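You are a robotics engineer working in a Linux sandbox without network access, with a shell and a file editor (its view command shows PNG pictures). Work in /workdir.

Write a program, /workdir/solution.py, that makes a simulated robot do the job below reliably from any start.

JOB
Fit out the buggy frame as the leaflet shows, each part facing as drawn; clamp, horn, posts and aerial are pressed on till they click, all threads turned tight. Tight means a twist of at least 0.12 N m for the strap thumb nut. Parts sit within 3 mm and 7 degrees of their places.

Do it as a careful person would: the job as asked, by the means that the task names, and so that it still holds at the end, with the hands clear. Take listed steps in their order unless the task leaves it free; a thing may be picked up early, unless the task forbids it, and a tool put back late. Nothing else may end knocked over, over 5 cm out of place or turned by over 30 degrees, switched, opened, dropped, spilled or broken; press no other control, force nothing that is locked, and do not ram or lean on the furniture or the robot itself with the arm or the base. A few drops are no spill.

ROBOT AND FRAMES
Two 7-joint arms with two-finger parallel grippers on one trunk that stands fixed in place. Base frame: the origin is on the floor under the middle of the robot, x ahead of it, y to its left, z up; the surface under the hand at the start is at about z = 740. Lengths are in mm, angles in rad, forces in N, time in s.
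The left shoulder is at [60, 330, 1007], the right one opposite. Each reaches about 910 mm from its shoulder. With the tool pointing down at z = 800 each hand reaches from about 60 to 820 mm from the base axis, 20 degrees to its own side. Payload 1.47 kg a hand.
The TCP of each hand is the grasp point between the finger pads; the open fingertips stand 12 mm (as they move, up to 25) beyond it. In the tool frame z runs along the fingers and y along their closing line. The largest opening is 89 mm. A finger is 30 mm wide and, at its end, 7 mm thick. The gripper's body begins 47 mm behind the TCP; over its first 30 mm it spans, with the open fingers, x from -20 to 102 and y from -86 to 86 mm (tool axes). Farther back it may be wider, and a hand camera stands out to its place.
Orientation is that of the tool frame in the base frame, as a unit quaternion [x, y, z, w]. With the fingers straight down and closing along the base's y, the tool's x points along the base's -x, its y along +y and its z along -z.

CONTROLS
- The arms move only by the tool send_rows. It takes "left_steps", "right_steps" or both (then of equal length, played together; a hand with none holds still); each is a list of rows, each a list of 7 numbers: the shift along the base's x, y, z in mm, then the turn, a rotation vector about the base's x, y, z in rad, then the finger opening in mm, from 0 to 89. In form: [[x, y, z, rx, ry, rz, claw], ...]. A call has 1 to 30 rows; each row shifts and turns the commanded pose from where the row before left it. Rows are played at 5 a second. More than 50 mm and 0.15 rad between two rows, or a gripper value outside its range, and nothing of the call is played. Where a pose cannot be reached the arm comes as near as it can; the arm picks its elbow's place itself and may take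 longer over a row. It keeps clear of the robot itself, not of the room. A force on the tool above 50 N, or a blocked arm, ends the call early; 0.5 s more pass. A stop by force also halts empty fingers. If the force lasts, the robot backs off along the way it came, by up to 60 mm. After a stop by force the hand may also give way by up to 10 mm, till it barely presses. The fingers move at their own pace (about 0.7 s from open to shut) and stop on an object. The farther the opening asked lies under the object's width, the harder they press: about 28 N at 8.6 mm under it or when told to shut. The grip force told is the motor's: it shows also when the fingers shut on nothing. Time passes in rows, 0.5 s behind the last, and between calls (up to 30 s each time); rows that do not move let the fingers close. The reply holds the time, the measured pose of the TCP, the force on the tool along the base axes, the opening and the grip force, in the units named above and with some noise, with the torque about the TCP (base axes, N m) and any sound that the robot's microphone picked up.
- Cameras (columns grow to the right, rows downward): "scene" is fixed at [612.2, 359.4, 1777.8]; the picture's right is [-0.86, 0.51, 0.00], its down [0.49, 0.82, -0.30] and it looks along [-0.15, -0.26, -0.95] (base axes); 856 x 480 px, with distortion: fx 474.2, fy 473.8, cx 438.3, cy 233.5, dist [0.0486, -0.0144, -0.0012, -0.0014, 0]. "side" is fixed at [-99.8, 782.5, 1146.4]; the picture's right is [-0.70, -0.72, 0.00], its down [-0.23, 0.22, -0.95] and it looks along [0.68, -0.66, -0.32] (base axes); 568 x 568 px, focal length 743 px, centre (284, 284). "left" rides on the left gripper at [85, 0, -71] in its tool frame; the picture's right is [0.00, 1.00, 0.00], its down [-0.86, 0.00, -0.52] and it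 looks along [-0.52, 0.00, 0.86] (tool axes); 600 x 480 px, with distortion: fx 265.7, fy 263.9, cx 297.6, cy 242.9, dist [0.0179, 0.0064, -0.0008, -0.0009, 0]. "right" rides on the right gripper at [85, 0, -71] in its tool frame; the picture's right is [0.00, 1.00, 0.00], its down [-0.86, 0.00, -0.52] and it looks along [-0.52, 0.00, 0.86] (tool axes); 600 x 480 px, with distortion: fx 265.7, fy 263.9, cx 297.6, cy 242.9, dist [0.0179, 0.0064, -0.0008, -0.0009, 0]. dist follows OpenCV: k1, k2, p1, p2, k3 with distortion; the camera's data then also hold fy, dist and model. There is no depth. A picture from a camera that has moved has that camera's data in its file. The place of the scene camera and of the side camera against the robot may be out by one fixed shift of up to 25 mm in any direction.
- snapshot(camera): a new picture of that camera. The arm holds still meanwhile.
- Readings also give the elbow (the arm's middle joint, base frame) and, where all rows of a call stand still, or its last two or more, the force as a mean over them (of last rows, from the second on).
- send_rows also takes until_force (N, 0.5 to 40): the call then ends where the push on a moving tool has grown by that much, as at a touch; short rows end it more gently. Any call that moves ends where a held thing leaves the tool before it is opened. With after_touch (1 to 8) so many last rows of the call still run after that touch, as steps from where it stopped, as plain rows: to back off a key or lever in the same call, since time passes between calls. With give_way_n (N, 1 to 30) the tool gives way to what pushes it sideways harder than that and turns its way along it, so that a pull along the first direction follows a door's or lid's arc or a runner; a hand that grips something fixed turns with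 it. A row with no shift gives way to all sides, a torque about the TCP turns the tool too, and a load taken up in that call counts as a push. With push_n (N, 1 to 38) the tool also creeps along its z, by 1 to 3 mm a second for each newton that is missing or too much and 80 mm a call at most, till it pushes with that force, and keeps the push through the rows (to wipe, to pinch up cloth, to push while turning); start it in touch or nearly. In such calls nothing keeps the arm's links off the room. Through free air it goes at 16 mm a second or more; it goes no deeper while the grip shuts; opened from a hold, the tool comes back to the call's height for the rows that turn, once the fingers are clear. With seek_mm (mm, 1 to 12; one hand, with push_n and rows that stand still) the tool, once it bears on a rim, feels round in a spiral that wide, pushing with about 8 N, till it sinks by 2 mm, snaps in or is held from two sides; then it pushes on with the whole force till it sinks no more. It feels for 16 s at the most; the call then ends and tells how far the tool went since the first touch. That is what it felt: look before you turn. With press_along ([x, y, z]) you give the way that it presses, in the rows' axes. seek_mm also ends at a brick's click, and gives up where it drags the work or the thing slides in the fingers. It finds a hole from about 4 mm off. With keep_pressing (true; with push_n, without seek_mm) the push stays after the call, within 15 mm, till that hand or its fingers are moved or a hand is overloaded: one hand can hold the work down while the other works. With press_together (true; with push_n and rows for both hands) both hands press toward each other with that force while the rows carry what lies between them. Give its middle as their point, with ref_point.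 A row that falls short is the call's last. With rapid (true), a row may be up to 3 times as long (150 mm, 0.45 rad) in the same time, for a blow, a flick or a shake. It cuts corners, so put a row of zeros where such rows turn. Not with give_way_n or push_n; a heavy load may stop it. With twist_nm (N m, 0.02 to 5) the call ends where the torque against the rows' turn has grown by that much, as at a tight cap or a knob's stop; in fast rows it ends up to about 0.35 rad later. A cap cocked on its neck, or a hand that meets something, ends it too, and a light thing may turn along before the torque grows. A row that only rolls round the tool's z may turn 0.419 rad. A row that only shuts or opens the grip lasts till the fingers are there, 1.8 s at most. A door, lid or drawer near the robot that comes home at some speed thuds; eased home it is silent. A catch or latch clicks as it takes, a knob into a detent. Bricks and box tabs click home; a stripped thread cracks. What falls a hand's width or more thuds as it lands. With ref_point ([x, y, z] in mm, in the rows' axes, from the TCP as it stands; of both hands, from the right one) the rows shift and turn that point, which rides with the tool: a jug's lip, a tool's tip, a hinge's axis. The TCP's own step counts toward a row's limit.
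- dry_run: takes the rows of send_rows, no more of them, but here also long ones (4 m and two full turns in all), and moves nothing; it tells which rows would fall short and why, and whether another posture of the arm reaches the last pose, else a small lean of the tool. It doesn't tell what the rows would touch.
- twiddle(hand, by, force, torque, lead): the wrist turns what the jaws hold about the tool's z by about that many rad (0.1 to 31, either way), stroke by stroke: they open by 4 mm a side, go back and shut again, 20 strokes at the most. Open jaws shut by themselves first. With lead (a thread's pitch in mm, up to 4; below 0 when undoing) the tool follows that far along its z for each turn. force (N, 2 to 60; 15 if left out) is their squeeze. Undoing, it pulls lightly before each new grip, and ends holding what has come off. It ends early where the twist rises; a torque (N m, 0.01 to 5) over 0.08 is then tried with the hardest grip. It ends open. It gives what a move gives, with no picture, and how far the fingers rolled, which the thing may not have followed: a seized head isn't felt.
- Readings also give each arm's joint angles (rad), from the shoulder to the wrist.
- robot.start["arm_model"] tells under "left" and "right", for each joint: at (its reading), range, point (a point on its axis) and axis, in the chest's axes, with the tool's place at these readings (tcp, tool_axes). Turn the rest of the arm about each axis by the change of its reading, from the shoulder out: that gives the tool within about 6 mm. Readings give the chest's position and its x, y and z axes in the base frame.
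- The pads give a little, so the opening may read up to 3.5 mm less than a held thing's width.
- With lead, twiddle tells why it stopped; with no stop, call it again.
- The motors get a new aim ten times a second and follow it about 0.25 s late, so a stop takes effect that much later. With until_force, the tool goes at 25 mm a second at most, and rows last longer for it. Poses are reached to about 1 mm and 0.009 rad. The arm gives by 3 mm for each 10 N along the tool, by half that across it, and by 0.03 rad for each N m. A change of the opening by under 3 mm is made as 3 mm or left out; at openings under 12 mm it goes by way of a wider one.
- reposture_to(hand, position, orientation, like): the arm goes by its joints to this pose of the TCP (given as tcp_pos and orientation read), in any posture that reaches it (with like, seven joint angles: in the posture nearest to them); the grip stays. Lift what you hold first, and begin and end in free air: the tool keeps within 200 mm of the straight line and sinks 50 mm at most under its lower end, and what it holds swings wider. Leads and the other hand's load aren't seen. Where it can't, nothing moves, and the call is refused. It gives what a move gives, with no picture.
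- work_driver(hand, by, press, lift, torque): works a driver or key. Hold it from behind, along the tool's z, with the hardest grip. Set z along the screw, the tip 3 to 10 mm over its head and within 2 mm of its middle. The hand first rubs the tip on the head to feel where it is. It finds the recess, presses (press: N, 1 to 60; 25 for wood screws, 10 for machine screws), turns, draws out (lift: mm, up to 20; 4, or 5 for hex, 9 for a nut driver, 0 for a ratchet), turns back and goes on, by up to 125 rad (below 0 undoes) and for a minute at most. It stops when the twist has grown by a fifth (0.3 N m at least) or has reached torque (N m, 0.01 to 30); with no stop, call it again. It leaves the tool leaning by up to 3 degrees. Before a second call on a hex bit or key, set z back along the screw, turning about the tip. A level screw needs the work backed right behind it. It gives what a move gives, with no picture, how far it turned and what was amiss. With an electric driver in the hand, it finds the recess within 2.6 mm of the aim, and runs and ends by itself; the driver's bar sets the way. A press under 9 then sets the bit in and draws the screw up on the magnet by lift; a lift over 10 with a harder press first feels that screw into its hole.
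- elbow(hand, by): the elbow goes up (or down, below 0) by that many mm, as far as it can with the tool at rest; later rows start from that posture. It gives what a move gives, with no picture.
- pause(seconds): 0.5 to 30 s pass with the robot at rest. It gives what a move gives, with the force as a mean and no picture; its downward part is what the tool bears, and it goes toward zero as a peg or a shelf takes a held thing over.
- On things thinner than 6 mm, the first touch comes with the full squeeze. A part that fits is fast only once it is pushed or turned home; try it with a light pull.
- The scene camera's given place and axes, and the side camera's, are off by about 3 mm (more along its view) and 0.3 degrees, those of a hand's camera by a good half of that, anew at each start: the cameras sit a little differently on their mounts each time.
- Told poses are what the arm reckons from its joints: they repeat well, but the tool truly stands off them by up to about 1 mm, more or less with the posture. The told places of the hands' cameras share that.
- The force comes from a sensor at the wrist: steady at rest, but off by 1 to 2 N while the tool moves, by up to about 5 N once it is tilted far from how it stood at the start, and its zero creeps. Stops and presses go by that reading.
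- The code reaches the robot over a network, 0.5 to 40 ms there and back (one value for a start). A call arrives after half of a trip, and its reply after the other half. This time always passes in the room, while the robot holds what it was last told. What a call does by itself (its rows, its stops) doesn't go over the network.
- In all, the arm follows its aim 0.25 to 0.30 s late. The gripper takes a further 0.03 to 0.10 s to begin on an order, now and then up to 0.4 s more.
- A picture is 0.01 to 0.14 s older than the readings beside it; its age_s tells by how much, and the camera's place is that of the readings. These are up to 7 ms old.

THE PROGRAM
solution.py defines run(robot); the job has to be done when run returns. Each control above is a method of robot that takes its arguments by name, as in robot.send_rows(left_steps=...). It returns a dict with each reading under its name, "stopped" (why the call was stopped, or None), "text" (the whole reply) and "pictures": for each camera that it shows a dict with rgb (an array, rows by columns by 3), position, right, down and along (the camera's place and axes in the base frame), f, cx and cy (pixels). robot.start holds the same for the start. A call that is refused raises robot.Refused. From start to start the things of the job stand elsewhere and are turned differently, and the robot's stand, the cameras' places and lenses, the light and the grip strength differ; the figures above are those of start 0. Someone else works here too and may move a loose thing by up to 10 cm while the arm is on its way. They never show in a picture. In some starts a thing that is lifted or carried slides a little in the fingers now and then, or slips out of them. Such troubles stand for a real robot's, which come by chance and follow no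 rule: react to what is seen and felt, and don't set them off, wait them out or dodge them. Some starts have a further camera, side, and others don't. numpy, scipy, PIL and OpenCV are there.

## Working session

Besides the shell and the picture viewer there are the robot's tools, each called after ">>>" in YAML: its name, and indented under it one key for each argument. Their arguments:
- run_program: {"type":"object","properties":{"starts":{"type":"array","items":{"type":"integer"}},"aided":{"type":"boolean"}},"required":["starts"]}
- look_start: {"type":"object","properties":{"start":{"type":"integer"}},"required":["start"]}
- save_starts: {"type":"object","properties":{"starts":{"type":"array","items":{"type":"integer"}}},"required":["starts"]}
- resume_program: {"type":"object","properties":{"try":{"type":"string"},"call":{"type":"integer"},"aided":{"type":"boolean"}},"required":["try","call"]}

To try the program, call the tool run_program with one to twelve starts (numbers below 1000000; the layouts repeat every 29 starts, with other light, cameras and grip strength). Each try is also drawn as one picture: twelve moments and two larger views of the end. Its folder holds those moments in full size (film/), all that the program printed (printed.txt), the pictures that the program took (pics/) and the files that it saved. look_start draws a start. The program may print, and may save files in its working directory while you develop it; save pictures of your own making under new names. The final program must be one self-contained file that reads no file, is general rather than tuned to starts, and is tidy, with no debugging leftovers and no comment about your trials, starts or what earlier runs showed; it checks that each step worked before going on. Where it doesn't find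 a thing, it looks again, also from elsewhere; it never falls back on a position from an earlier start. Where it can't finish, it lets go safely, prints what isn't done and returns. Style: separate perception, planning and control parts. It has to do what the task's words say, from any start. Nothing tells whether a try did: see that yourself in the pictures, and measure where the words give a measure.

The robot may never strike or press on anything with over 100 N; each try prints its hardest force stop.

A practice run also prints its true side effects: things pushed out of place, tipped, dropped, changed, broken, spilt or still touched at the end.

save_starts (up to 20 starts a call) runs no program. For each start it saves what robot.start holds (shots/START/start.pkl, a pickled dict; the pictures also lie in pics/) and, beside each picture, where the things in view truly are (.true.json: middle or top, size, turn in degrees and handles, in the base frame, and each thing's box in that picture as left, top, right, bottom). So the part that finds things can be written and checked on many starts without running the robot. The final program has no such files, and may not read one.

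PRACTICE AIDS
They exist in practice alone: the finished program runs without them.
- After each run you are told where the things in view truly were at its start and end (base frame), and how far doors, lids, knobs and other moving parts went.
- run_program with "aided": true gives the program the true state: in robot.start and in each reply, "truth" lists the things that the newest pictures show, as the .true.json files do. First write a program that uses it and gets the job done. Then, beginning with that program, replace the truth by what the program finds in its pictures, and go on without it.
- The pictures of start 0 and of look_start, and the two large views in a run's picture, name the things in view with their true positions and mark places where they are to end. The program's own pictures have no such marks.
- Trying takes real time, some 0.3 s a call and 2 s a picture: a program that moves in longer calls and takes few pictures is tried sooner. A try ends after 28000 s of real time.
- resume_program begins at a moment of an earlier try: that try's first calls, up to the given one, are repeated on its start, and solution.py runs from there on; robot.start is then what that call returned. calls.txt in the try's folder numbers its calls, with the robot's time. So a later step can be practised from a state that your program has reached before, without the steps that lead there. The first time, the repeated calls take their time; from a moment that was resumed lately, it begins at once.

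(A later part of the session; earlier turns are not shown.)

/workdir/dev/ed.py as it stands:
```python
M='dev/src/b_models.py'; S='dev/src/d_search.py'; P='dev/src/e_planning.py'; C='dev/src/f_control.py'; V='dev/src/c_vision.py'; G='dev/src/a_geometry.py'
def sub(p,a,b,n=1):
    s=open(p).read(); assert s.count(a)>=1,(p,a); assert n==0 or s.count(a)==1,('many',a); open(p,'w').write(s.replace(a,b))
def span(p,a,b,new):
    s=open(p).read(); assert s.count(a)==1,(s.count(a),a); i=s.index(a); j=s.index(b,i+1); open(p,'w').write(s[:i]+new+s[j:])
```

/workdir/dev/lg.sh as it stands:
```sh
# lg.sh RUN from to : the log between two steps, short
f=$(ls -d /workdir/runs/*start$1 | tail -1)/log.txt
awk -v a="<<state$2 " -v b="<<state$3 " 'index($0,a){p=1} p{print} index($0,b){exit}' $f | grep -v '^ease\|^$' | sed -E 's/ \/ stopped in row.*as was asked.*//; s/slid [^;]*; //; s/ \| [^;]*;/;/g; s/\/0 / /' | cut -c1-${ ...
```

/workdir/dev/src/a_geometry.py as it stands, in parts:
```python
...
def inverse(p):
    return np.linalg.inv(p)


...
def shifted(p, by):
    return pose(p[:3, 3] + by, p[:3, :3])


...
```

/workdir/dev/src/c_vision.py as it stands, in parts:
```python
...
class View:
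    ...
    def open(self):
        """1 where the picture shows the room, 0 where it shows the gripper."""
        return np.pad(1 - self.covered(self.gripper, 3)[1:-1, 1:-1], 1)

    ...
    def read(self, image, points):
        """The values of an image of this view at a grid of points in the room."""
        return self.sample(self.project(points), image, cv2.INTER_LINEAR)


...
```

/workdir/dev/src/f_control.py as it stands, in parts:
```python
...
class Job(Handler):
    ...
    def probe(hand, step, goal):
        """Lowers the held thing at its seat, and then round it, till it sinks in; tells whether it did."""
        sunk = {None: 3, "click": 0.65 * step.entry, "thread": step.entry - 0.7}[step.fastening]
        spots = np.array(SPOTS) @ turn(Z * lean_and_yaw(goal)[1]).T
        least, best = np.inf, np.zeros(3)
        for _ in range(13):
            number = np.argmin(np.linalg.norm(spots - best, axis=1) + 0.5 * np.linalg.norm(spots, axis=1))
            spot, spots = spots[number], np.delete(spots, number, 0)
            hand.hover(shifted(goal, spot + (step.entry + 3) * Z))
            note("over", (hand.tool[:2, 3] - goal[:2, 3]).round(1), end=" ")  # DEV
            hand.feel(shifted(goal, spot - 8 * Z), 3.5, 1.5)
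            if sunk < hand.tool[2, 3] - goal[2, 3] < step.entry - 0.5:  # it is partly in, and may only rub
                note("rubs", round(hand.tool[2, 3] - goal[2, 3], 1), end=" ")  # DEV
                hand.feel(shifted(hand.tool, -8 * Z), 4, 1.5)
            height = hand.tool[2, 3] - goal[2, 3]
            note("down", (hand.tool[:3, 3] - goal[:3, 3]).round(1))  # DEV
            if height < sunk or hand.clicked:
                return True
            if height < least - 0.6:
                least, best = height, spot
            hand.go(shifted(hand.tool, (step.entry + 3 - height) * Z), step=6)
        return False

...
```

```bash
cd /workdir; W=200 bash dev/lg.sh 192 5 6 | tail -52 | cut -c1-170; grep -n -B6 -A8 'fell short' runs/041_start184/log.txt | cut -c1-330; grep -n -B5 -A6 'missed the' runs/041_start188/log.txt | cut -c1-200
```

```text
#58 frame 0.64/318 -0.5 -0.1 -0.4; held 0.75/169 0.2 -0.2 0.1; TRUE [-0.   0.8  1.9] tilt 0 yaw -90.0/-90
#59 frame 0.66/311 0.1 0.1 -0.0; held 0.75/161 0.3 -0.3 0.2; TRUE [0.3 0.2 2. ] tilt 1/2 yaw -90.0/-89
#60 frame 0.65/315 -0.2 0.1 -0.0; held 0.75/167 -0.1 -0.1 0.1; TRUE [ 1.1 -0.   1.6] tilt 1/1 yaw -91.0/-90
over [ 0.3 -0.1] rubs 5.3 down [-0.2  0.5  5.1]
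over [0.2 1.2] rubs 5.0 down [-0.2  0.8  4.8]
over [ 0.  -1.1] down [ 0.1 -1.2  6.8]
over [-1.5  0.3] rubs 4.7 down [-0.8  0.9  4.7]
over [0.9 0.1] down [0.6 0.1 6.1]
over [0.9 0.9] down [1.1 0.9 6.2]
over [-1.3 -0.3] rubs 4.8 down [-1.  -0.1  5.3]
over [1.2 1.5] down [1.  1.6 6.4]
over [-1.2  1.4] rubs 4.9 down [-0.7  0.9  4.6]
over [ 0.9 -1.7] down [ 1.4 -1.8  6.7]
over [-1.2 -1.2] down [-0.7 -1.3  6.4]
over [ 1.2 -0.2] down [ 1.4 -0.4  6.4]
over [-2. -0.] rubs 4.5 down [-0.7  0.8  4.5]
#61 frame 0.69/324 -0.5 -0.2 -0.1; held 0.84/167 -0.2 0.1 0.0; TRUE [ 0.5 -0.   2.4] tilt 2 yaw -91.0/-90
#62 frame 0.64/313 0.0 -0.0 -0.0; held 0.76/168 0.0 -0.0 0.0; TRUE [1.  0.8 2.1] tilt 2 yaw -91.0/-90
over [ 0.4 -0.3] rubs 5.4 down [-0.   0.5  5.2]
over [0.1 1.1] rubs 4.7 down [-0.2  1.1  4.5]
over [ 0.8 -0. ] rubs 6.0 down [0.7 0.3 5.8]
over [-0.4  0.3] rubs 4.6 down [-0.4  0.8  4.7]
over [1.5 1.3] down [1.6 1.2 6.6]
over [-1.   1.9] rubs 4.6 down [-0.7  1.3  4.7]
over [0.2 2.1] rubs 5.0 down [-0.1  1.3  4.9]
over [ 0.7 -0.4] rubs 5.7 down [ 0.5 -0.1  5.8]
over [-0.8 -0.8] rubs 5.0 down [-0.1  0.1  5. ]
over [-0.1 -1.1] down [ 0.1 -1.4  6.5]
over [1.7 0.6] down [1.4 0.6 6.5]
over [-1.8  1.3] rubs 4.4 down [-1.   0.8  4.4]
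over [2.4 1.3] down [2.1 0.4 7.2]
!! clamp: the clamp does not go into its seat (call 390)
still 60.1 #63 held 0.88/174 -0.3 0.4 0.1; TRUE [-0.4  0.1  1.2] tilt 2/1 yaw -1.0/-0
put [ 0.2  0.6 -1. ]
#64 #65 rests 0.61 [0. 0. 1.] TRUE [ 0.2 -0.6  0.4] tilt 0 yaw -1.0/-1
#66 lying 0.59 -0.3 -0.3 -0.1; TRUE [ 0.6 -0.3  0.5] tilt 0/0 yaw -1.0/-1
== clamp: left w59.6 last True square True cost 0.4 t=566.1 [0, 0] grip 60.1 False
weight 0.7 #67 held 0.80/196 -0.5 -0.1 0.1; TRUE [ 1.5 -0.5  1.3] tilt 0 yaw -1.0/-1
#68 frame 0.83/423 -1.4 1.1 -0.3; held 0.44/187 0.9 0.2 0.1; TRUE [ 0.5 -0.2  1.3] tilt 1/2 yaw -90.0/-90
#69 frame 0.74/461 -0.1 0.1 0.0; held 0.41/189 -0.5 0.0 0.1; TRUE [-0.1 -0.9  0.9] tilt 2/1 yaw -90.0/-90
#70 frame 0.72/477 0.0 -0.3 -0.0; held 0.47/167 0.7 0.5 0.1; TRUE [0.6 0.5 1.3] tilt 1/3 yaw -90.0/-89
#71 frame 0.74/464 0.2 0.5 0.0; held 0.42/169 0.0 0.1 0.0; TRUE [1.2 0.6 0.9] tilt 2 yaw -89.0/-89
over [-0.7 -0.2] rubs 5.7 down [-0.  -0.8  5.8]
over [-0.2 -1.2] rubs 5.8 down [-0.3 -1.2  5.3]
over [0.3 0.9] down [0.5 1.  6.9]
over [-1.3  0.2] rubs 4.3 down [-0.7 -1.3  0.7]
(4N -0.2) (8N -0.2) (12N -0.4) press [ 0.   0.1 -0.4] [-2.9, 0.1, 11.9] False
#72 frame 0.77/498 -0.0 0.0 0.1; seated 0.60 -0.3 -0.8 -0.0; TRUE [1.2 0.3 0.5] tilt 0/0 yaw -90.0/-90
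on crown [ 0.7 -0.9  1.4]
(3N 0.0) (7N -0.1) (10N -0.1) (15N -0.2) (18N -0.3) (21N -0.8 click) (25N -0.9 click) press [-0.4  0.1 -0.9] [-5.6, 2.2, 25.2] True
#73 frame 0.66/510 0.9 0.4 -0.5; TRUE [-1.  -0.9  1. ] tilt 0 yaw -90.0/-89
<<state6 call 472 clock 635.1 real 746 cpu 51>>
134-#94 lying 0.85/0 -0.3 0.1 -0.0 | -0.0 -0.0 -0.3; TRUE [-0.8 -0.3  0.2] tilt 0/0 yaw -178.0/-0
135-== nut: right w21.8 last True square True cost 2.9 t=770.9 [0, 0] grip 22.1 False
136-weight 0.1 #95 held 0.76/76 0.2 -0.2 0.0 | 0.0 3.3 -0.0; TRUE [-0.7  0.4  0.4] tilt 0/4 yaw -178.0/-90
137-#96 frame 0.64/408 -0.6 0.6 0.2 | -0.1 -0.1 -0.1; held 0.76/71 -0.1 -0.1 0.0 | 0.0 0.9 -0.0; TRUE [-0.2  0.3 -0.3] tilt 4/1 yaw -58.0/29
138-short [593. 134. 811.] [-0.07 -0.04 -1.  ] [592. 133. 830.] 0.01 [ 0.69  1.26  0.1   0.44 -0.08  1.51  0.22] right hand out of reach, approached as far as the arm can: row 1 (row 1: the arm is stretched; short by 19.0 mm and 0.017 rad)
139-
140:!! nut: the right hand fell short (call 445)
141-still 22.1 #97 frame 0.66/386 0.5 -0.7 -0.2 | -0.0 -0.0 -0.1; held 0.61/72 0.1 0.4 -0.0 | 0.1 -2.2 0.0; TRUE [-0.4  0.4  0.6] tilt 4/2 yaw 122.0/-150
142-#98 frame 0.66/379 0.3 0.2 0.0 | 0.0 -0.0 -0.0; held 0.69/77 -0.2 -0.0 0.0 | -0.0 -1.1 0.0; TRUE [-0.3 -0.1 -0.1] tilt 3/1 yaw 122.0/-150
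143-#99 frame 0.64/378 -0.0 -0.1 0.0 | -0.0 -0.0 0.1; held 0.70/76 -0.0 -0.1 0.0 | -0.0 -0.3 0.0; TRUE [-0.6 -0.4 -0. ] tilt 1/0 yaw 122.0/-150
144-over [0.1 0.3] down [-0.2  0.1  5.6]
145-pull True -6.6 [-0.2 -0.1  0. ] [-0.5 -0.8 -0.2]
146-twiddled [-0.7 -0.6 31.2] fingers rolled: 19.024 / strokes: 7
147-#100 frame 0.53/358 -0.5 0.3 0.1 | 0.0 -0.0 -0.1; twiddled [ 1.2 -0.7 26. ] fingers rolled: 15.551 / strokes: 7 / stopped: the twist at the wrist rose to the torque asked for
148-#101 frame 0.73/484 1.1 -1.3 -0.1 | 0.0 0.0 -0.1; TRUE [-0.2 -0.3  0.5] tilt 0/0 yaw 117.0/-91
133-<<state10 call 440 clock 769.3 real 942 cpu 58>>
134-#91 lying 0.90/0 0.3 -0.1 -0.0 | 0.0 0.0 0.0; TRUE [0.  0.  0.2] tilt 0/0 yaw 59.0/-0
135-== nut: right w21.8 last False square True cost 5.9 t=786.8 [10, 10] grip 0.0 False
136-missed by [-0.1  0.7 -0.8]
137-
138:!! nut: the fingers missed the nut (call 452)
139-#92 hunted nut [ 358. -401.  746.] 0.86
140-#93 #94 studied True 0.86 TRUE [-0.4 -0.2  0.2] tilt 0/0 yaw 74.0/-0
141-#95 lying 0.88/0 -0.1 0.1 -0.0 | -0.0 -0.0 0.2; TRUE [-0.3 -0.3  0.2] tilt 0/0 yaw 74.0/-0
142-== nut: right w21.8 last True square True cost 1.8 t=805.0 [0, 0] grip 21.3 False
143-weight 0.4 #96 held 0.98/55 -0.4 -0.0 0.0 | -0.0 2.5 0.0; TRUE [0.2 0.2 0. ] tilt 0/2 yaw 73.0/-0
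144-#97 frame 0.63/430 -0.2 0.3 0.2 | -0.1 -0.1 -0.1; held 0.98/55 -0.1 -0.0 0.0 | -0.0 0.6 -0.0; TRUE [0.8 0.5 0.4] tilt 2/1 yaw 106.0/33
```

```bash
cd /workdir; python3 - <<'E'
exec(open('dev/ed.py').read())
sub(C,'''            if height < least - 0.6:
''','''            if height > step.entry + 2.2:  # it meets the rim too early, so it has slid down in the fingers
                hand.hold = inverse(hand.tool) @ shifted(hand.thing.place, (step.entry - height - 1) * Z)
                break
            if height < least - 0.6:
''')
E
cat dev/src/c_vision.py; sed -n 110,220p dev/src/a_geometry.py
```

```text
# ======================================================================================
# Perception
# ======================================================================================

class Camera:
    """A hand's camera: where it sits on the tool, and how it shows the table's colour."""

    def __init__(self):
        self.mount = pose((85, 0, -70.7), turn(-0.5433 * Y) @ turn(np.pi / 2 * Z))
        self.table = np.array([157.0, 140.0, 108.0])
        self.window = 0.13

    def balanced(self, rgb):
        """The picture with the table top brought to its usual colour."""
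        some = rgb[:440:4, ::4].reshape(-1, 3) + 1.0
        off = np.abs(some / some[:, 1:2] - self.table / self.table[1]).max(1)
        table = some[(off < self.window) & (some[:, 1] > 70)]
        if len(table) > 300:
            brightness = np.median(table[:, 1])
            if self.window > 0.1:
                self.table, self.window = np.median(table, 0), 0.05
            self.table = self.table * brightness / self.table[1]
        return (rgb * (COLOURS[0] / self.table)).astype(np.float32)

    def calibrate(self, views):
        """Finds the camera's true place from the outline of the open fingers in its views."""
        fingers = merged(gripper_bodies(np.eye(4), np.mean([view.opening for view in views])))
        still = [copy.copy(view) for view in views]
        for view in still:
            view.place = self.mount
        fit = fit_pose(fingers, np.eye(4), still, (2.5, 2.5, 2.5, 0.003, 0.003, 0.003),
                       pivot=self.mount[:3, 3], reach=14)
        self.mount = inverse(fit.place) @ self.mount
        for view in views:
            view.place = view.tool @ self.mount
        return fit


def colour_distance(rgb, name):
    """How far pixels are from a colour of the palette, allowing for shade and, if it is vivid, for sheen."""
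    colour, darkest, brightest = PALETTE[name]
    colour, sheen = np.float32(colour), 0
    if name in VIVID:
        pale = 1 - colour * colour.sum() / (colour @ colour)
        sheen = np.clip(rgb @ (pale / (pale @ pale)), 0, 50)
        rgb = rgb - sheen[..., None]
    miss = rgb - np.clip(rgb @ (colour / (colour @ colour)), darkest, brightest)[..., None] * colour
    return np.sqrt(np.einsum("ijk,ijk->ij", miss, miss)) + 0.2 * sheen


class View:
    """One picture of a hand's camera, with that camera's place and the gripper before it."""

    def __init__(self, picture, camera, tool, opening):
        self.rgb = camera.balanced(np.asarray(picture["rgb"]))
        self.focal = np.array([picture["f"], picture.get("fy", picture["f"])])
        self.centre = np.array([picture["cx"], picture["cy"]])
        self.lens = np.array(picture.get("dist", np.zeros(5)), float)
        self.tool = tool
        self.place = self.tool @ camera.mount
        self.opening = opening
        self.gripper = gripper_bodies(self.tool, opening)

    @property
    def eye(self):
        return self.place[:3, 3]

    def project(self, points):
        local = (points - self.eye) @ self.place[:3, :3]
        depth = np.maximum(local[..., 2], 1.0)
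        x, y = local[..., 0] / depth, local[..., 1] / depth
        k1, k2, p1, p2, k3 = self.lens
        r2 = np.minimum(x * x + y * y, 3.0)
        radial = 1 + r2 * (k1 + r2 * (k2 + r2 * k3))
        bent = np.stack([x * radial + 2 * p1 * x * y + p2 * (r2 + 2 * x * x),
                         y * radial + 2 * p2 * x * y + p1 * (r2 + 2 * y * y)], -1)
        return bent * self.focal + self.centre

    def rays(self, pixels):
        plain = ((np.asarray(pixels, float) - self.centre) / self.focal).reshape(-1, 1, 2)
        plain = cv2.undistortPoints(plain, np.eye(3), self.lens).reshape(-1, 2)
        return unit(np.c_[plain, np.ones(len(plain))]) @ self.place[:3, :3].T

    def on_level(self, pixels, height):
        rays = self.rays(pixels)
        return self.eye + rays * ((height - self.eye[2]) / np.minimum(rays[:, 2], -1e-3))[:, None]

    def holds(self, pixels, margin=2):
        size = np.array(self.rgb.shape[1::-1])
        return np.all((pixels >= margin) & (pixels <= size - 1 - margin), -1)

    def sample(self, pixels, image=None, mode=cv2.INTER_CUBIC):
        pixels = np.asarray(pixels, np.float32)
        return cv2.remap(self.rgb if image is None else image, pixels[..., 0], pixels[..., 1], mode,
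                         borderMode=cv2.BORDER_REPLICATE)

    def covered(self, bodies, margin, colours=PALETTE):
        """The pixels that these colours of the bodies (shape, pose) cover, and so many more round them."""
        mask = np.zeros(self.rgb.shape[:2], np.uint8)
        for shape, place in bodies:
            for solid in shape.solids:
                corners = carry(place, np.vstack([solid.bottom, solid.top]))
                corners = corners[(corners - self.eye) @ self.place[:3, 2] > 3]
                if len(corners) and solid.colour in colours:
                    hull = cv2.convexHull(np.clip(self.project(corners), -9999, 9999).astype(np.int32))
                    cv2.fillConvexPoly(mask, hull, 1)
        return cv2.dilate(mask, np.ones((2 * margin + 1,) * 2, np.uint8)).astype(np.float32)

    def open(self):
        """1 where the picture shows the room, 0 where it shows the gripper."""
        return np.pad(1 - self.covered(self.gripper, 3)[1:-1, 1:-1], 1)

    def _matches(self):
        smooth = cv2.GaussianBlur(self.rgb, (0, 0), 0.6)
        distances = [colour_distance(smooth, name) for name in PALETTE]
        nearest, softness = functools.reduce(np.minimum, distances), 3 + 0.045 * smooth.max(-1)
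        return {name: np.uint8(255 * np.exp((nearest - distance) / softness))
                for name, distance in zip(PALETTE, distances)}

    def match(self, name):
        """How much each pixel looks like a colour of the palette, from 0 to 1."""
        return self._matches[name] * np.float32(1 / 255)

    def read(self, image, points):
        """The values of an image of this view at a grid of points in the room."""
        return self.sample(self.project(points), image, cv2.INTER_LINEAR)


def cast(bodies, origin, rays):
    """First hits of rays on bodies (shape, pose): distance, colour and the body's number."""
    depth = np.full(len(rays), np.inf)
    colour, body = np.zeros(len(rays), int), np.full(len(rays), -1)
    for index, (shape, place) in enumerate(bodies):
        to = carry(place, shape.middle) - origin
        if (to @ to - np.maximum(rays @ to, 0) ** 2 < shape.radius ** 2).any():
            hit, solid = shape.cast(carry(inverse(place), origin), rays @ place[:3, :3])
            first = hit < depth
            depth[first], colour[first], body[first] = hit[first], shape.colours[solid[first]], index
    return depth, colour, body


class Outline:
    """The points of a shape's outline that a view shows, and the colour step across each."""

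    def __init__(self, view, shape, place, others, most=700):
        eye = carry(inverse(place), view.eye)
        fronts = [((eye - shape.edge_points) * face).sum(1) > 0 for face in shape.edge_faces]
        chosen = np.flatnonzero(fronts[0] != fronts[1])
        chosen = chosen[view.holds(view.project(carry(place, shape.edge_points[chosen])), 4)]
        if len(chosen) > 2 * most:
            chosen = chosen[np.linspace(0, len(chosen) - 1, 2 * most).astype(int)]
        local = shape.edge_points[chosen]
        points, runs = carry(place, local), shape.edge_runs[chosen] @ place[:3, :3].T
        pixels = view.project(points)
        along = unit(view.project(points + 0.1 * runs) - pixels)
        across = np.c_[along[:, 1], -along[:, 0]]
        sights = unit(points - view.eye)
        outward = unit(np.cross(runs, sights))
        bulge = (shape.edge_faces[0][chosen] + shape.edge_faces[1][chosen]) @ place[:3, :3].T
        outward *= np.sign((outward * bulge).sum(1))[:, None]
        across *= np.sign(((view.project(points + 0.1 * outward) - pixels) * across).sum(1))[:, None]
        distance = np.linalg.norm(points - view.eye, axis=1)
        pixel = (distance / view.focal[0])[:, None]
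        rays = [unit(points + side * pixel * outward - view.eye) for side in (-0.3, 0.3, -1.2, 1.6)]
        depth, colour, body = [a.reshape(4, -1) for a in
                               cast([(shape, place)] + list(others), view.eye, np.vstack(rays))]
        keep = ((body[0] == 0) & (colour[0] == shape.colours[shape.edge_solids[chosen]])
                & (depth[0] > distance - 2.5) & (depth[1] > distance - 1.5)
                & (colour[0] == colour[2]) & (colour[1] == colour[3]))
        step = (COLOURS[colour[0]] - COLOURS[colour[1]]) @ CONTRAST.T
        size = np.linalg.norm(step, axis=1)
        keep &= size > 25
        rounding = shape.rounding * ((shape.highs - shape.lows).min(1) > 5)[shape.edge_solids[chosen]]
        inset = rounding * np.maximum(2 * (outward * bulge).sum(1) / (bulge * bulge).sum(1) - 1, 0)
        points -= inset[:, None] * outward
        self.view, self.across = view, across[keep]
        self.local, self.pixels = carry(inverse(place), points[keep]), view.project(points[keep])
        self.filter = (step[keep] / size[keep, None] ** 2) @ CONTRAST
        self.size = size[keep]

    def strengths(self, reach):
        """How well the picture shows each colour step, at half pixels across the outline."""
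        steps = np.arange(-2 * reach - 2, 2 * reach + 3) / 2
        along = np.c_[-self.across[:, 1], self.across[:, 0]]
        line = self.pixels[:, None] + steps[:, None] * self.across[:, None]
        colours = sum(self.view.sample(line + side * along[:, None]) for side in (-0.8, 0, 0.8)) / 3
        profile = np.einsum("nsc,nc->ns", colours, self.filter)
        return (profile[:, :-4] + profile[:, 1:-3] - profile[:, 3:-1] - profile[:, 4:]) / 2

    def offsets(self, strengths, expected, window):
        """The place of the best step near the expected one, and how much it can be trusted."""
        reach = (strengths.shape[1] - 1) / 4
        steps = np.arange(strengths.shape[1]) / 2 - reach
        peaks = np.zeros_like(strengths)
        inner = strengths[:, 1:-1]
        peaks[:, 1:-1] = np.where((inner > strengths[:, :-2]) & (inner >= strengths[:, 2:]), inner, 0)
        best = (peaks * np.exp(-0.5 * ((steps - expected[:, None]) / window) ** 2)).argmax(1)
        best = np.clip(best, 1, len(steps) - 2)
        rows = np.arange(len(best))
        left, mid, right = (strengths[rows, best + k] for k in (-1, 0, 1))
        fine = np.clip(0.5 * (left - right) / np.minimum(left - 2 * mid + right, -1e-6), -1, 1)
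        height = peaks[rows, best]
        trust = np.clip((height - 0.08) / 0.2, 0, 1) * np.clip(height * self.size / 25, 0, 1)
        return steps[best] + fine / 2, trust

    def slopes(self, place, pivot, axes):
        """Pixels across the outline for each mm along, and each rad about, the given axes."""
        points = carry(place, self.local)
        base = self.view.project(points)
        pull = np.stack([((self.view.project(points + 0.01 * a) - base) * self.across).sum(1) * 100
                         for a in np.eye(3)], 1)
        return np.hstack([pull @ axes, np.cross(points - pivot, pull) @ axes])


@dataclass
class Fit:
    place: np.ndarray
    share: float = 0.0  # of the outline that was found where the pose puts it
    count: int = 0      # outline points in view


def fit_pose(shape, start, views, freedom, others=(), axes=np.eye(3), pivot=None, reach=8, slack=0.0):
    """Moves a shape till its outline lies on the edges in the views.

    freedom says how far it may be off along (mm) and about (rad) the three axes, slack by how many
    pixels each view may be off. others holds, for each view, the bodies that may hide it or lie behind it.
    """
    freedom = np.maximum(np.r_[freedom, [slack] * 2 * len(views)], 1e-6)
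    pivot = shape.middle if pivot is None else pivot
    views = [copy.copy(view) for view in views]
    place, moved, fit = start, np.zeros(len(freedom)), Fit(start)
    for stage_reach, window in ((reach, 2.0), (4, 1.5), (3, 1.2), (3, 1.0)):
        about = carry(place, pivot)
        outlines = [Outline(v, shape, place, o) for v, o in zip(views, others or [()] * len(views))]
        slopes = [np.hstack([o.slopes(place, about, axes), np.kron(own, o.across)])
                  for o, own in zip(outlines, np.eye(len(views))) if len(o.local)]
        outlines = [o for o in outlines if len(o.local)]
        if sum(len(o.local) for o in outlines) < 8:
            return Fit(place)
        strengths = [o.strengths(stage_reach) for o in outlines]
        jacobian = np.vstack(slopes)
        step = np.zeros(len(freedom))
        if stage_reach > 4:
            step = best_step(np.vstack(strengths), jacobian, freedom, stage_reach)
        for _ in range(5):
            found = [o.offsets(s, j @ step, window) for o, s, j in zip(outlines, strengths, slopes)]
            offset, trust = (np.hstack(a) for a in zip(*found))
            miss = offset - jacobian @ step
            weight = trust / (1 + (miss / (0.5 * window)) ** 2) ** 2
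            weight *= 4 / (1 + len(weight) / 150)
            normal = jacobian.T @ (jacobian * weight[:, None]) + np.diag(freedom ** -2)
            step = np.linalg.solve(normal, jacobian.T @ (weight * offset) - moved / freedom ** 2)
        moved += step
        place = shifted(turned(place, axes @ step[3:6], about), axes @ step[:3])
        for view, shift in zip(views, step[6:].reshape(-1, 2)):
            view.centre = view.centre + shift
        found = (trust > 0.3) & (np.abs(offset - jacobian @ step) < 1.0)
        fit = Fit(place, found.mean(), len(found))
    return fit


def best_step(strengths, jacobian, freedom, reach):
    """Of a grid of small moves, the one that brings most of the outline onto its edges."""
    if len(strengths) > 300:
        some = np.linspace(0, len(strengths) - 1, 300).astype(int)
        strengths, jacobian = strengths[some], jacobian[some]
    scaled = jacobian * freedom
    _, sizes, ways = np.linalg.svd(scaled / np.sqrt(len(scaled)), full_matrices=False)
    spans = np.minimum(2 * sizes[:3], 0.7 * reach)
    ticks = [np.linspace(-s, s, 2 * int(s / 0.7) + 1) * (s >= 0.7) / max(size, 1e-9)
             for s, size in zip(spans, sizes)]
    grid = np.stack(np.meshgrid(*ticks), -1).reshape(-1, 3) @ ways[:3]
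    at = np.rint(2 * (grid @ scaled.T + reach)).astype(int)
    padded = np.pad(np.clip(strengths, 0, 0.45), ((0, 0), (1, 1)))
    scores = padded[np.arange(len(strengths)), np.clip(at + 1, 0, padded.shape[1] - 1)].mean(1)
    return grid[np.argmax(scores * (1 - 0.02 * (grid ** 2).sum(1)))] * freedom




def mirrored(half):
    """An outline from its half on one side of the first axis."""
    return list(half) + [(a, -b) for a, b in reversed(half) if b]


class Shape:
    """A rigid set of convex solids, with points spread along its edges and over its faces."""

    def __init__(self, solids, spacing=2.0, rounding=0.0):
        self.solids, self.rounding = solids, rounding  # the radius that the edges of its thicker solids have
        self.corners = np.vstack([np.vstack([s.bottom, s.top]) for s in solids])
        self.middle = (self.corners.min(0) + self.corners.max(0)) / 2
        self.radius = np.linalg.norm(self.corners - self.middle, axis=1).max()
        self.planes = [self._planes(s) for s in solids]
        rings = [np.vstack([s.bottom, s.top]) for s in solids]
        self.lows = np.array([r.min(0) for r in rings])
        self.highs = np.array([r.max(0) for r in rings])
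        self.colours = np.array([COLOUR_NAMES.index(s.colour) for s in solids])
        self._spread_edges(spacing)
        self._spread_skin(1.5 * spacing)
        self.grain = np.clip(np.sqrt(len(self.skin)) * spacing / 35, 0.7, 6)

    @staticmethod
    def _planes(solid):
        """Outward normals and offsets: the sides first, then the bottom and the top."""
        bottom, top = solid.bottom, solid.top
        sides = np.cross(np.roll(bottom, -1, 0) - bottom, top - bottom)
        cap = np.cross(bottom - bottom[0], np.roll(bottom, -1, 0) - bottom[0]).sum(0)
        normals = unit(np.vstack([sides, cap, cap]))
        anchors = np.vstack([bottom, bottom[0], top[0]])
        inside = (bottom.mean(0) + top.mean(0)) / 2
        normals *= np.sign(((anchors - inside) * normals).sum(1))[:, None]
        return normals, (anchors * normals).sum(1)

    def _spread_edges(self, spacing):
        rows = [np.zeros((0, 13))]
        for index, (solid, (normals, _)) in enumerate(zip(self.solids, self.planes)):
            count = len(solid.bottom) if solid.sharp else 0
            for i in range(count):
                j = (i + 1) % count
                for a, b, other in ((solid.bottom[i], solid.bottom[j], count),
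                                    (solid.top[i], solid.top[j], count + 1),
                                    (solid.bottom[i], solid.top[i], (i - 1) % count)):
                    length = np.linalg.norm(b - a)
                    if length > 0.5:
                        n = max(1, int(length / spacing))
                        points = a + np.outer((np.arange(n) + 0.5) / n, b - a)
                        rest = np.r_[(b - a) / length, normals[i], normals[other], index]
                        rows.append(np.hstack([points, np.tile(rest, (n, 1))]))
        rows = np.vstack(rows)
        self.edge_points, self.edge_runs = rows[:, 0:3], rows[:, 3:6]
        self.edge_faces = rows[:, 6:9], rows[:, 9:12]
        self.edge_solids = rows[:, 12].astype(int)

    def _spread_skin(self, spacing):
        points, normals, colours = [], [], []
        for solid, (faces, _), colour in zip(self.solids, self.planes, self.colours):
            count = len(solid.bottom)
            patches = [(solid.bottom[i - 1], solid.bottom[i], solid.top[i - 1], solid.top[i],
                        faces[(i - 1) % count]) for i in range(count)]
            for ring, face in ((solid.bottom, faces[-2]), (solid.top, faces[-1])):
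                patches += [(ring[i], ring[i + 1], ring[-i - 1], ring[-i - 2], face)
                            for i in range((count - 1) // 2)]
            for a, b, c, d, face in patches:
                n = int(max(np.linalg.norm(b - a), np.linalg.norm(d - c)) / spacing) + 1
                m = int(max(np.linalg.norm(c - a), np.linalg.norm(d - b)) / spacing) + 1
                u, v = [g.reshape(-1, 1) for g in np.meshgrid((np.arange(n) + 0.5) / n,
                                                              (np.arange(m) + 0.5) / m)]
                points.append((a + u * (b - a)) * (1 - v) + (c + u * (d - c)) * v)
                normals.append(np.tile(face, (n * m, 1)))
                colours.append(np.full(n * m, colour))
        points, normals, colours = np.vstack(points), np.vstack(normals), np.hstack(colours)
        cells = np.hstack([np.floor(points / spacing), np.round(normals), colours[:, None]])
        keep = np.unique(cells, axis=0, return_index=True)[1]
        keep = keep[self.distance(points[keep] + 0.03 * normals[keep], 0.1) > 0]
        self.skin, self.skin_normals, self.skin_colours = points[keep], normals[keep], colours[keep]

    def distance(self, points, within):
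        """How far each point lies outside the shape (a little less at corners), up to within."""
        result = np.full(len(points), float(within))
        if len(points):
            near = np.all((self.lows - within < points.max(0)) & (self.highs + within > points.min(0)), 1)
            for index in np.flatnonzero(near):
                normals, offsets = self.planes[index]
                result = np.minimum(result, (points @ normals.T - offsets).max(1))
        return result

    def cast(self, origin, rays):
        """For each ray from origin the distance to the first solid met, and that solid."""
        depth, which = np.full(len(rays), np.inf), np.full(len(rays), -1)
        to = (self.lows + self.highs) / 2 - origin
        reach = ((self.highs - self.lows) ** 2).sum(1) / 4
        near = (to ** 2).sum(1) - np.maximum(rays @ to.T, 0) ** 2 < reach
        for index in np.flatnonzero(near.any(0)):
            some = np.flatnonzero(near[:, index])
            normals, offsets = self.planes[index]
            slope = rays[some] @ normals.T
            at = (offsets - normals @ origin) / np.where(np.abs(slope) < 1e-9, 1e-9, slope)
            enter = np.where(slope <= -1e-9, at, -np.inf).max(1)
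            leave = np.where(slope > -1e-9, at, np.inf).min(1)
            first = (enter < leave) & (enter > 0) & (enter < depth[some])
            depth[some[first]], which[some[first]] = enter[first], index
        return depth, which
```

```bash
cd /workdir; sed -n 64,470p dev/src/d_search.py
```

```text
    grid = middle + ticks[None, :, None] * first + ticks[:, None, None] * np.cross(sight, first)
    core = grid[slide:len(grid) - slide, slide:len(grid) - slide]
    rays = unit(core - view.eye).reshape(-1, 3)
    seen = view.read(view.open, grid)
    matches = {colour: seen * view.read(view.match(COLOUR_NAMES[colour]), grid) + (1 - seen) * 0.4
               for colour in set(shape.colours)}
    best = -1.0, places[0]
    for place in places:
        _, colours, bodies = cast([(shape, place)], view.eye, rays)
        colours = np.where(bodies == 0, colours, -1).reshape(core.shape[:2])
        scores, total = 0, 1e-9
        for colour, match in matches.items():
            patch = np.uint8(colours == colour)
            if patch.any():
                ring = cv2.dilate(patch, np.ones((3, 3)), iterations=3) * (colours < 0)
                weight = np.sqrt(patch.sum())
                template = patch / patch.sum() - 0.7 * ring / max(ring.sum(), 1)
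                scores += weight * cv2.matchTemplate(match, np.float32(template), cv2.TM_CCORR)
                total += weight
        scores = np.atleast_2d(scores / total)
        row, column = np.unravel_index(scores.argmax(), scores.shape)
        if scores.max() > best[0]:
            ray = grid[inner + row, inner + column] - view.eye
            best = scores.max(), shifted(place, view.eye + ray * (middle[2] - view.eye[2]) / ray[2] - middle)
    return best


def best_views(points, views, most):
    """The views that show the points best: whole, near and from above."""
    merits = []
    for view in views:
        sight = points.mean(0) - view.eye
        shown = view.read(view.open, points[None]).mean() * (sight @ view.place[:3, 2] > 0)
        merits.append((shown > 0.4) * shown ** 3 * -sight[2] / (sight @ sight))
    return [views[i] for i in np.argsort(merits)[::-1][:most] if merits[i] > 0]


def few_points(shape, place, count=40):
    return carry(place, shape.skin[::len(shape.skin) // count + 1])


LYING = (3, 3, 0.2, 0.002, 0.002, 0.08)
LEANING = (3, 3, 4, 0.2, 0.2, 0.1)


def preference(views, first, second, others):
    """How clearly the views show the first bodies rather than the second ones, from -1 to 1."""
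    votes = [np.zeros(1)]
    for view in views:
        mask = view.covered(first + second, 0) * view.open
        stride = int(np.sqrt(mask.sum() / 3000)) + 1
        mask = mask[::stride, ::stride] > 0
        if mask.any():
            rays, colours = view.rays(stride * np.argwhere(mask)[:, ::-1]), np.zeros((2, *mask.shape), int)
            for image, bodies in zip(colours, (first, second)):
                image[mask] = cast(bodies + others, view.eye, rays)[1]
            differ = cv2.morphologyEx(np.uint8(colours[0] != colours[1]), cv2.MORPH_OPEN, np.ones((2, 2))) > 0
            matches = np.take_along_axis(np.array([view.match(name)[::stride, ::stride] for name in PALETTE]),
                                         colours, 0)
            votes.append((matches[0] - matches[1])[differ])
    votes = np.hstack(votes)
    return votes.sum() / (np.abs(votes).sum() + 0.03 * len(votes) + 5)


def judged(thing, views, others, freedom, expected=False):
    """The thing fitted to the views together, with a score from 0 to 1 for its outline and colours.

    If it is expected there, like colours round it do not count against it.
    """
    shape = thing.kind.shape
    fit = fit_pose(shape, thing.place, views, freedom, [view.gripper + others for view in views],
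                   slack=0.7 * (len(views) > 1))
    colours = np.mean([likeness(shape, [fit.place], view)[0] for view in views])
    if expected and colours < 0.7:
        colours = max(colours, 0.7 * preference(views, [(shape, fit.place)], [], others))
    plain = fit.place[2, 2] < -0.9 and not thing.kind.two_faced  # a plain underside fits almost any face
    odds = 0.85 if plain else 1.0
    return Thing(thing.name, fit.place, odds * np.sqrt(fit.share * max(colours, 0)))


def triangulated(thing, views):
    """A thing's pose, moved to where the lines of sight to it meet."""
    shape, normal, pull = thing.kind.shape, 0.002 * np.eye(3), np.zeros(3)
    for view in views:
        sight = unit(carry(likeness(shape, [thing.place], view, 25)[1], shape.middle) - view.eye)
        across = np.eye(3) - np.outer(sight, sight)
        normal, pull = normal + across, pull + across @ (view.eye - thing.middle)
    return shifted(thing.place, np.linalg.solve(normal, pull))


def leaning(lying, views, others, level):
    """A thing that was fitted as lying flat, or a pose leaning on others that the views show better."""
    shape, best, tilts = lying.kind.shape, lying, [np.zeros(3)]
    if shape.radius < 30:
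        tilts += [angle * turn(Z * way * np.pi / 3) @ X for angle in (0.35, 0.8) for way in range(6)]
    for start, tilt in itertools.product((lying.place, triangulated(lying, views)), tilts):
        thing = Thing(lying.name, turned(start, tilt, carry(start, shape.middle)))
        for _ in range(2):
            thing = judged(thing, views, others, LEANING, True)
        lowest = carry(thing.place, shape.corners)[:, 2].min()
        if thing.score > max(best.score, lying.score + 0.04) and lowest > level - 1.5:
            best = thing
    return best if best is lying else likeliest(best, best.lookalikes(), views, others, LEANING)


def likeliest(best, rivals, views, others, freedom):
    """A fitted thing, or the one of its rivals that the views clearly show better."""
    for rival in rivals:
        rival = judged(rival, views, others, freedom, True)
        lead, needed = rival.score - best.score, 0.3 * (best.place[2, 2] > -0.9)
        if lead > -0.15 and 3 * lead + preference(views, [rival.body], [best.body], others) > needed:
            best = rival
    return best


def fit_held(thing, view, pads, others):
    """Fits a thing that is held at a point between the pads, and may have slid down or tipped there."""
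    line = view.tool[:3, 1]
    down = unit(line * line[2] - Z)
    pivot, choices = carry(inverse(thing.place), pads), []
    for slide, tip in ((0, 0), (4.5, 0), (9, 0), (14, 0), (0, 0.35), (0, -0.35), (0, 0.7), (0, -0.7)):
        if tip and max(choice[1].share for choice in choices) > 0.4:
            break
        start = shifted(turned(thing.place, tip * line, pads), slide * down)
        axes = np.array([np.cross(line, down), line, down]).T if slide else view.tool[:3, :3]
        freedom = (0.5, 0.6, 1.5, 0.012, 0.02, 0.015) if slide else (1.5, 0.6, 0.15, 0.012, 0.05, 0.015)
        fit = fit_pose(thing.kind.shape, start, [view], freedom, [view.gripper + others], axes, pivot, 10)
        aside = (carry(fit.place, pivot) - carry(start, pivot)) @ axes[:, 0]
        doubt = 0.02 * aside ** 2 + (0.12 + 0.005 * slide if slide else 0.3 * bool(tip))
        choices.append((fit.share - doubt, fit))
    return max(choices, key=lambda choice: choice[0])[1]


class Chart:
    """A grid of square cells over the table."""

    def __init__(self, cell):
        self.cell, self.corner = cell, np.array([120.0, -760.0])
        self.size = int(900 / cell), int(1380 / cell)
        self.centres = self.corner + cell * (np.dstack(np.indices(self.size)) + 0.5)

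    def index(self, points):
        cells = ((points[..., :2] - self.corner) / self.cell).astype(int)
        return np.clip(cells[..., 0], 0, self.size[0] - 1), np.clip(cells[..., 1], 0, self.size[1] - 1)

    def at_level(self, level):
        return np.dstack([self.centres, np.broadcast_to(level, self.size)])

    def grown(self, image, by):
        width = 2 * int(round(by / self.cell)) + 1
        return cv2.dilate(image, cv2.getStructuringElement(cv2.MORPH_ELLIPSE, (width, width)))

    def blurred(self, image, by):
        return cv2.GaussianBlur(image, (0, 0), by / self.cell)

    def heights(self, bodies, level):
        """The height of the highest body over each cell."""
        heights = np.full(self.size, level, np.float32)
        solids = [carry(place, np.vstack([s.bottom, s.top])) for shape, place in bodies for s in shape.solids]
        for corners in sorted(solids, key=lambda corners: corners[:, 2].max()):
            cells = np.rint(16 * ((corners[:, :2] - self.corner) / self.cell - 0.5)).astype(np.int32)
            cv2.fillConvexPoly(heights, cv2.convexHull(cells[:, ::-1].copy()), corners[:, 2].max(), shift=4)
        return heights

    def shrunk(self, image, by):
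        return image.max() - self.grown(image.max() - image, by)

    def patches(self, image, area):
        """The connected patches of an image that are larger than area."""
        _, labels, stats, _ = cv2.connectedComponentsWithStats(image, connectivity=4)
        return image * (stats[labels, cv2.CC_STAT_AREA] * self.cell ** 2 > area)

    def around(self, point, radius):
        return np.float32(np.linalg.norm(self.centres - point[:2], axis=-1) < radius)


ROUGH, FINE = Chart(4.0), Chart(1.0)
CLUTTER = 45  # the height taken for things that are not known


def search(name, rests, views, region, levels, known, most):
    """Things of a kind that the views show in a region of the rough chart, the likeliest first.

    levels holds the height that a thing would rest at over each cell, known the other bodies.
    """
    kind, guesses = KINDS[name], []
    shape = kind.shape
    alike = GREYS if kind.key in GREYS else [kind.key]
    unknown = [view.open * (1 - view.covered(known, 1, alike)) for view in views]
    evidences = {}
    for down in rests:
        lying = kind.resting(down, 0, 0, 0, 0)
        keyed = carry(lying, shape.skin[shape.skin_colours == COLOUR_NAMES.index(kind.key)])
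        height = 5 * round(np.median(keyed[:, 2]) / 5)
        if height not in evidences:
            grid = ROUGH.at_level(levels + height)
            evidences[height] = region * (
                sum(view.read(view.match(kind.key) * mask, grid) for view, mask in zip(views, unknown))
                / np.maximum(sum(view.read(view.open, grid) for view in views), 1))
        reach = np.linalg.norm(carry(lying, shape.corners)[:, :2], axis=1).max()
        spread = max(0.8 * np.sqrt(keyed[:, :2].var(0).sum()), 5)
        bumps = ROUGH.blurred(evidences[height], spread) - ROUGH.blurred(evidences[height], 2 * spread)
        peaks = np.argwhere((bumps == ROUGH.grown(bumps, 8)) & (bumps > max(0.02, 0.15 * bumps.max())))
        period = 2 * np.pi
        if abs(unit(down)[2]) > 0.999:
            period /= kind.turns if kind.turns < ROUND else np.inf
        yaws = np.linspace(0, period, int(period * reach / (3 * shape.grain)) + 1, endpoint=False)
        for cell in sorted(map(tuple, peaks), key=lambda cell: -bumps[cell])[:most]:
            places = [kind.resting(down, *ROUGH.centres[cell], levels[cell], yaw) for yaw in yaws]
            span = 0.4 * reach + np.hypot(*keyed.mean(0)[:2]) + 8
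            for view in best_views(few_points(shape, places[0]), views, 2):
                score, place = likeness(shape, places, view, span)
                guesses.append(Thing(name, place, score))
    guesses.sort(key=lambda thing: -thing.score)
    found = []
    for guess in guesses[:6]:
        near = best_views(few_points(shape, guess.place), views, 3)
        if near and guess.score > max(0.25, 0.6 * guesses[0].score):
            fits = sorted((judged(guess, [view], known, LYING) for view in near), key=lambda thing: -thing.score)
            found.append(Thing(name, fits[0].place, np.mean([thing.score for thing in fits[:2]])))
    return sorted(found, key=lambda thing: -thing.score)


def overlap(a, b):
    """The share of the smaller of two things that lies in or at the other, as seen from above."""
    a, b = sorted((a, b), key=lambda thing: thing.kind.shape.radius)
    hull = cv2.convexHull(np.float32(carry(b.place, b.kind.shape.corners)[:, :2]))
    return np.mean([cv2.pointPolygonTest(hull, (x, y), False) > 0 for x, y, _ in few_points(*a.body)])


class Scene:
    """What is known of the table and of the things on it."""

    def __init__(self, views, level):
        self.level, self.things, self.leaflets = level, [], []
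        self.lost = {}  # for each name, the places where such a thing went missing
        self.unknown = np.full(ROUGH.size, level, np.float32)
        self.bare = self.bare_table(views)
        self.top = cv2.fillConvexPoly(np.zeros_like(self.bare), cv2.convexHull(cv2.findNonZero(self.bare)), 1)

    def bodies(self, *without):
        return [thing.body for thing in self.things if thing not in without]

    def named(self, *names):
        return [thing for thing in self.things if thing.name in names]

    def forget(self, thing):
        self.things.remove(thing)
        self.lost.setdefault(thing.name, []).append(thing.middle)

    def seat(self, step):
        """Where a step's part has to end; the horn goes where the servo really sits."""
        if step.name == "horn":
            servo = self.named("servo")[0].place
            return pose(carry(servo, SPLINE), self.named("frame")[0].place[:3, :3])
        return self.named("frame")[0].place @ step.seat

    def shown(self, views, images):
        """The cells where images of the views mostly say yes."""
        grid = ROUGH.at_level(self.level)
        seen = sum(view.read(view.open, grid) for view in views)
        return np.uint8(sum(view.read(view.open * image, grid) for view, image in zip(views, images))
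                        > 0.4 * np.maximum(seen, 1))

    def bare_table(self, views):
        """The cells where the views show the table, or where known things hide it."""
        bare = self.shown(views, [np.maximum(view.match("table") - view.match("white"),
                                             view.covered(self.bodies() + self.leaflets, 3)) for view in views])
        return ROUGH.patches(cv2.morphologyEx(bare, cv2.MORPH_OPEN, np.ones((3, 3))), 1e5)

    def spot(self, wanted, views, region, least, usual=True):
        """Those of the wanted things (names, repeated as often as they occur) that the views show."""
        wanted, known = list(wanted), self.bodies()
        bases = self.named("rack", "cradle") if usual else self.things
        levels = ROUGH.heights([thing.body for thing in bases], self.level)
        found = [thing for name in dict.fromkeys(wanted) for thing in search(
            name, KINDS[name].rests[:KINDS[name].usual if usual else None], views, region, levels, known, 8)]
        spotted = []
        for thing in sorted(found, key=lambda thing: -thing.score):
            rivals = spotted + [other for other in self.things if other.kind.key == thing.kind.key]
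            if thing.name in wanted and thing.score > least and all(overlap(thing, other) < 0.3 for other in rivals):
                wanted.remove(thing.name)
                spotted.append(thing)
        return spotted

    def add(self, things):
        """Takes things in; they account for what was not known where they lie."""
        self.things += things
        explained = ROUGH.grown(ROUGH.heights([thing.body for thing in things], 0), 20) > 0
        self.unknown[explained & (self.unknown <= self.level + CLUTTER)] = self.level
        return things

    def find(self, *search_for, **how):
        return self.add(self.spot(*search_for, **how))

    def take_stock(self, views):
        """Finds the frame, the stands and then the parts: first where they are usually laid out."""
        for name in ("frame", "rack", "cradle"):
            self.find([name], views, self.top, 0.45)
        self.find_leaflets(views)
        self.map_table(views)
        racked = ROUGH.heights([thing.body for thing in self.named("rack")], 0) > 0
        self.find([name for name in self.missing() if name in RACKED], views, racked, 0.45)
        for rack, stay in itertools.product(self.named("rack"), self.named(*STAYS)[:1]):
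            x, y, _ = carry(inverse(rack.place), stay.middle)
            from_stay = flat_pose(x, y, 0, np.pi * (y < 0)) @ pose((-np.sign(x * y) * SOCKET[0], -SOCKET[1], 0))
            self.things.append(Thing("holders", rack.place @ from_stay))
        for frame in self.named("frame"):
            near = self.usable * ROUGH.around(frame.middle, 460)
            near *= np.abs(ROUGH.centres[..., 1] - frame.middle[1]) < 380
            for region, least in ((near, 0.6), (self.usable, 0.65), (near, 0.5)):
                self.find(self.missing(), views, region, least)
        self.map_table(views)

    def missing(self):
        names = [step.name for step in STEPS]
        for thing in self.named(*names):
            names.remove(thing.name)
        return names

    def find_leaflets(self, views):
        """Finds the leaflets' stands, each by a straight stretch of the near edge of all that is paper."""
        paper = self.shown(views, [view.match("white") * (1 - view.covered(self.bodies(), 3)) for view in views])
        paper = ROUGH.grown(ROUGH.shrunk(ROUGH.grown(paper * ROUGH.shrunk(self.top, 20), 12), 20), 8)
        paper = ROUGH.patches(paper, 22000)
        columns = np.flatnonzero(paper.any(0))
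        front = ROUGH.at_level(self.level)[paper.argmax(0)[columns], columns]
        while len(front):
            lines = []
            for yaw in np.radians(np.arange(-30, 30, 0.5)):
                depth, along, _ = (front @ turn(Z * yaw)).T
                near = depth[np.maximum(6 - np.abs(depth - depth[:, None]), 0).sum(1).argmax()]
                on = np.flatnonzero(np.abs(depth - near) < 6)
                on = max(np.split(on, np.flatnonzero(np.diff(along[on]) > 60) + 1), key=len)
                lines.append(((6 - np.abs(depth[on] - near)).sum(), yaw, near, on, along[on]))
            _, yaw, near, on, along = max(lines, key=lambda line: line[0])
            if len(on) * ROUGH.cell < 120:
                break
            self.leaflets.append((leaflet_shape(along.min() - 4, along.max() + 4),
                                  pose(self.level * Z, turn(Z * yaw)) @ pose((near - 4) * X)))
            front = np.delete(front, np.s_[on[0]:on[-1] + 1], 0)

    def map_table(self, views):
        """Marks where things may lie, and guesses the height of all that is not known."""
        self.bare = self.bare_table(views)
        self.usable = ROUGH.grown(ROUGH.shrunk(ROUGH.grown(self.bare, 44), 44), 16)
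        self.unknown = np.float32(self.level + CLUTTER * (1 - self.bare) * ROUGH.shrunk(self.top, 20))
        for shape, place in self.leaflets:
            depth, along, _ = carry(inverse(place), ROUGH.at_level(self.level)).transpose(2, 0, 1)
            under = (depth > 0) & (along > shape.lows[0, 1]) & (along < shape.highs[0, 1])
            self.unknown[under] = self.level + np.minimum(10 + LEAFLET_SLOPE * depth[under], LEAFLET_HEIGHT)
            self.usable[under] = 0

    def ground(self, thing):
        """The heights of the table and of the larger things that a thing might lie on."""
        larger = [other for other in self.things if other.kind.shape.radius > thing.kind.shape.radius]
        return ROUGH.heights([other.body for other in larger if thing.fallen or other.name != "holders"], self.level)

    def unsettled(self, thing):
        """Whether a thing is at the edge of another, so that it may lean."""
        ground, skin = self.ground(thing), carry(thing.place, thing.kind.shape.skin)
        cells, heights = ROUGH.index(skin), skin[:, 2]
        return ((heights - ROUGH.grown(ground, 4)[cells]).min() < -2
                or (heights - ground[cells])[heights < heights.min() + 3].max() > 5)

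    def refit(self, thing, views):
        """Brings a thing's pose up to date from close views, its lean too if there are several."""
        others = self.bodies(thing)
        best = judged(thing, views, others, LYING, True)
        rivals = best.lookalikes()
        if best.score < 0.5:
            rivals += search(thing.name, thing.kind.rests, views, ROUGH.around(thing.middle, 30),
                             self.ground(thing), others, 2)[:2]
        best = likeliest(best, rivals, views, others, LYING)
        if len(views) > 1:
            best = leaning(best, views, others, self.level)
        if best.score < 0.38 or any(overlap(best, twin) > 0.5 for twin in self.named(thing.name) if twin is not thing):
            return False
        thing.place, thing.score = best.place, best.score
        return True

    def review(self, view, centre, *without):
        """Follows the loose things round a point that have moved, and forgets those that are gone."""
        for thing in self.named("rack", "cradle", *(step.name for step in STEPS)):
            if thing.seated or thing in without or np.linalg.norm(thing.middle - centre) > 160:
                continue
            nearer = [other.body for other in self.things
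                      if other is not thing and other.middle[2] > thing.middle[2] - 3]
            shown = view.read(view.open * (1 - view.covered(nearer, 0)), few_points(*thing.body)[None]).mean()
            if shown > 0.75 and likeness(thing.kind.shape, [thing.place], view, 8)[0] < 0.2:
                note("    review:", thing.name, "has moved")  # DEV
                self.forget(thing)
                self.find([thing.name], [view], ROUGH.around(thing.middle, 130), 0.55)

    def move_frame(self, place):
        """Moves the frame to a pose, and all that is seated on it."""
        change = place @ inverse(self.named("frame")[0].place)
        for thing in self.things:
            if thing.seated or thing.name == "frame":
                thing.place = change @ thing.place
```

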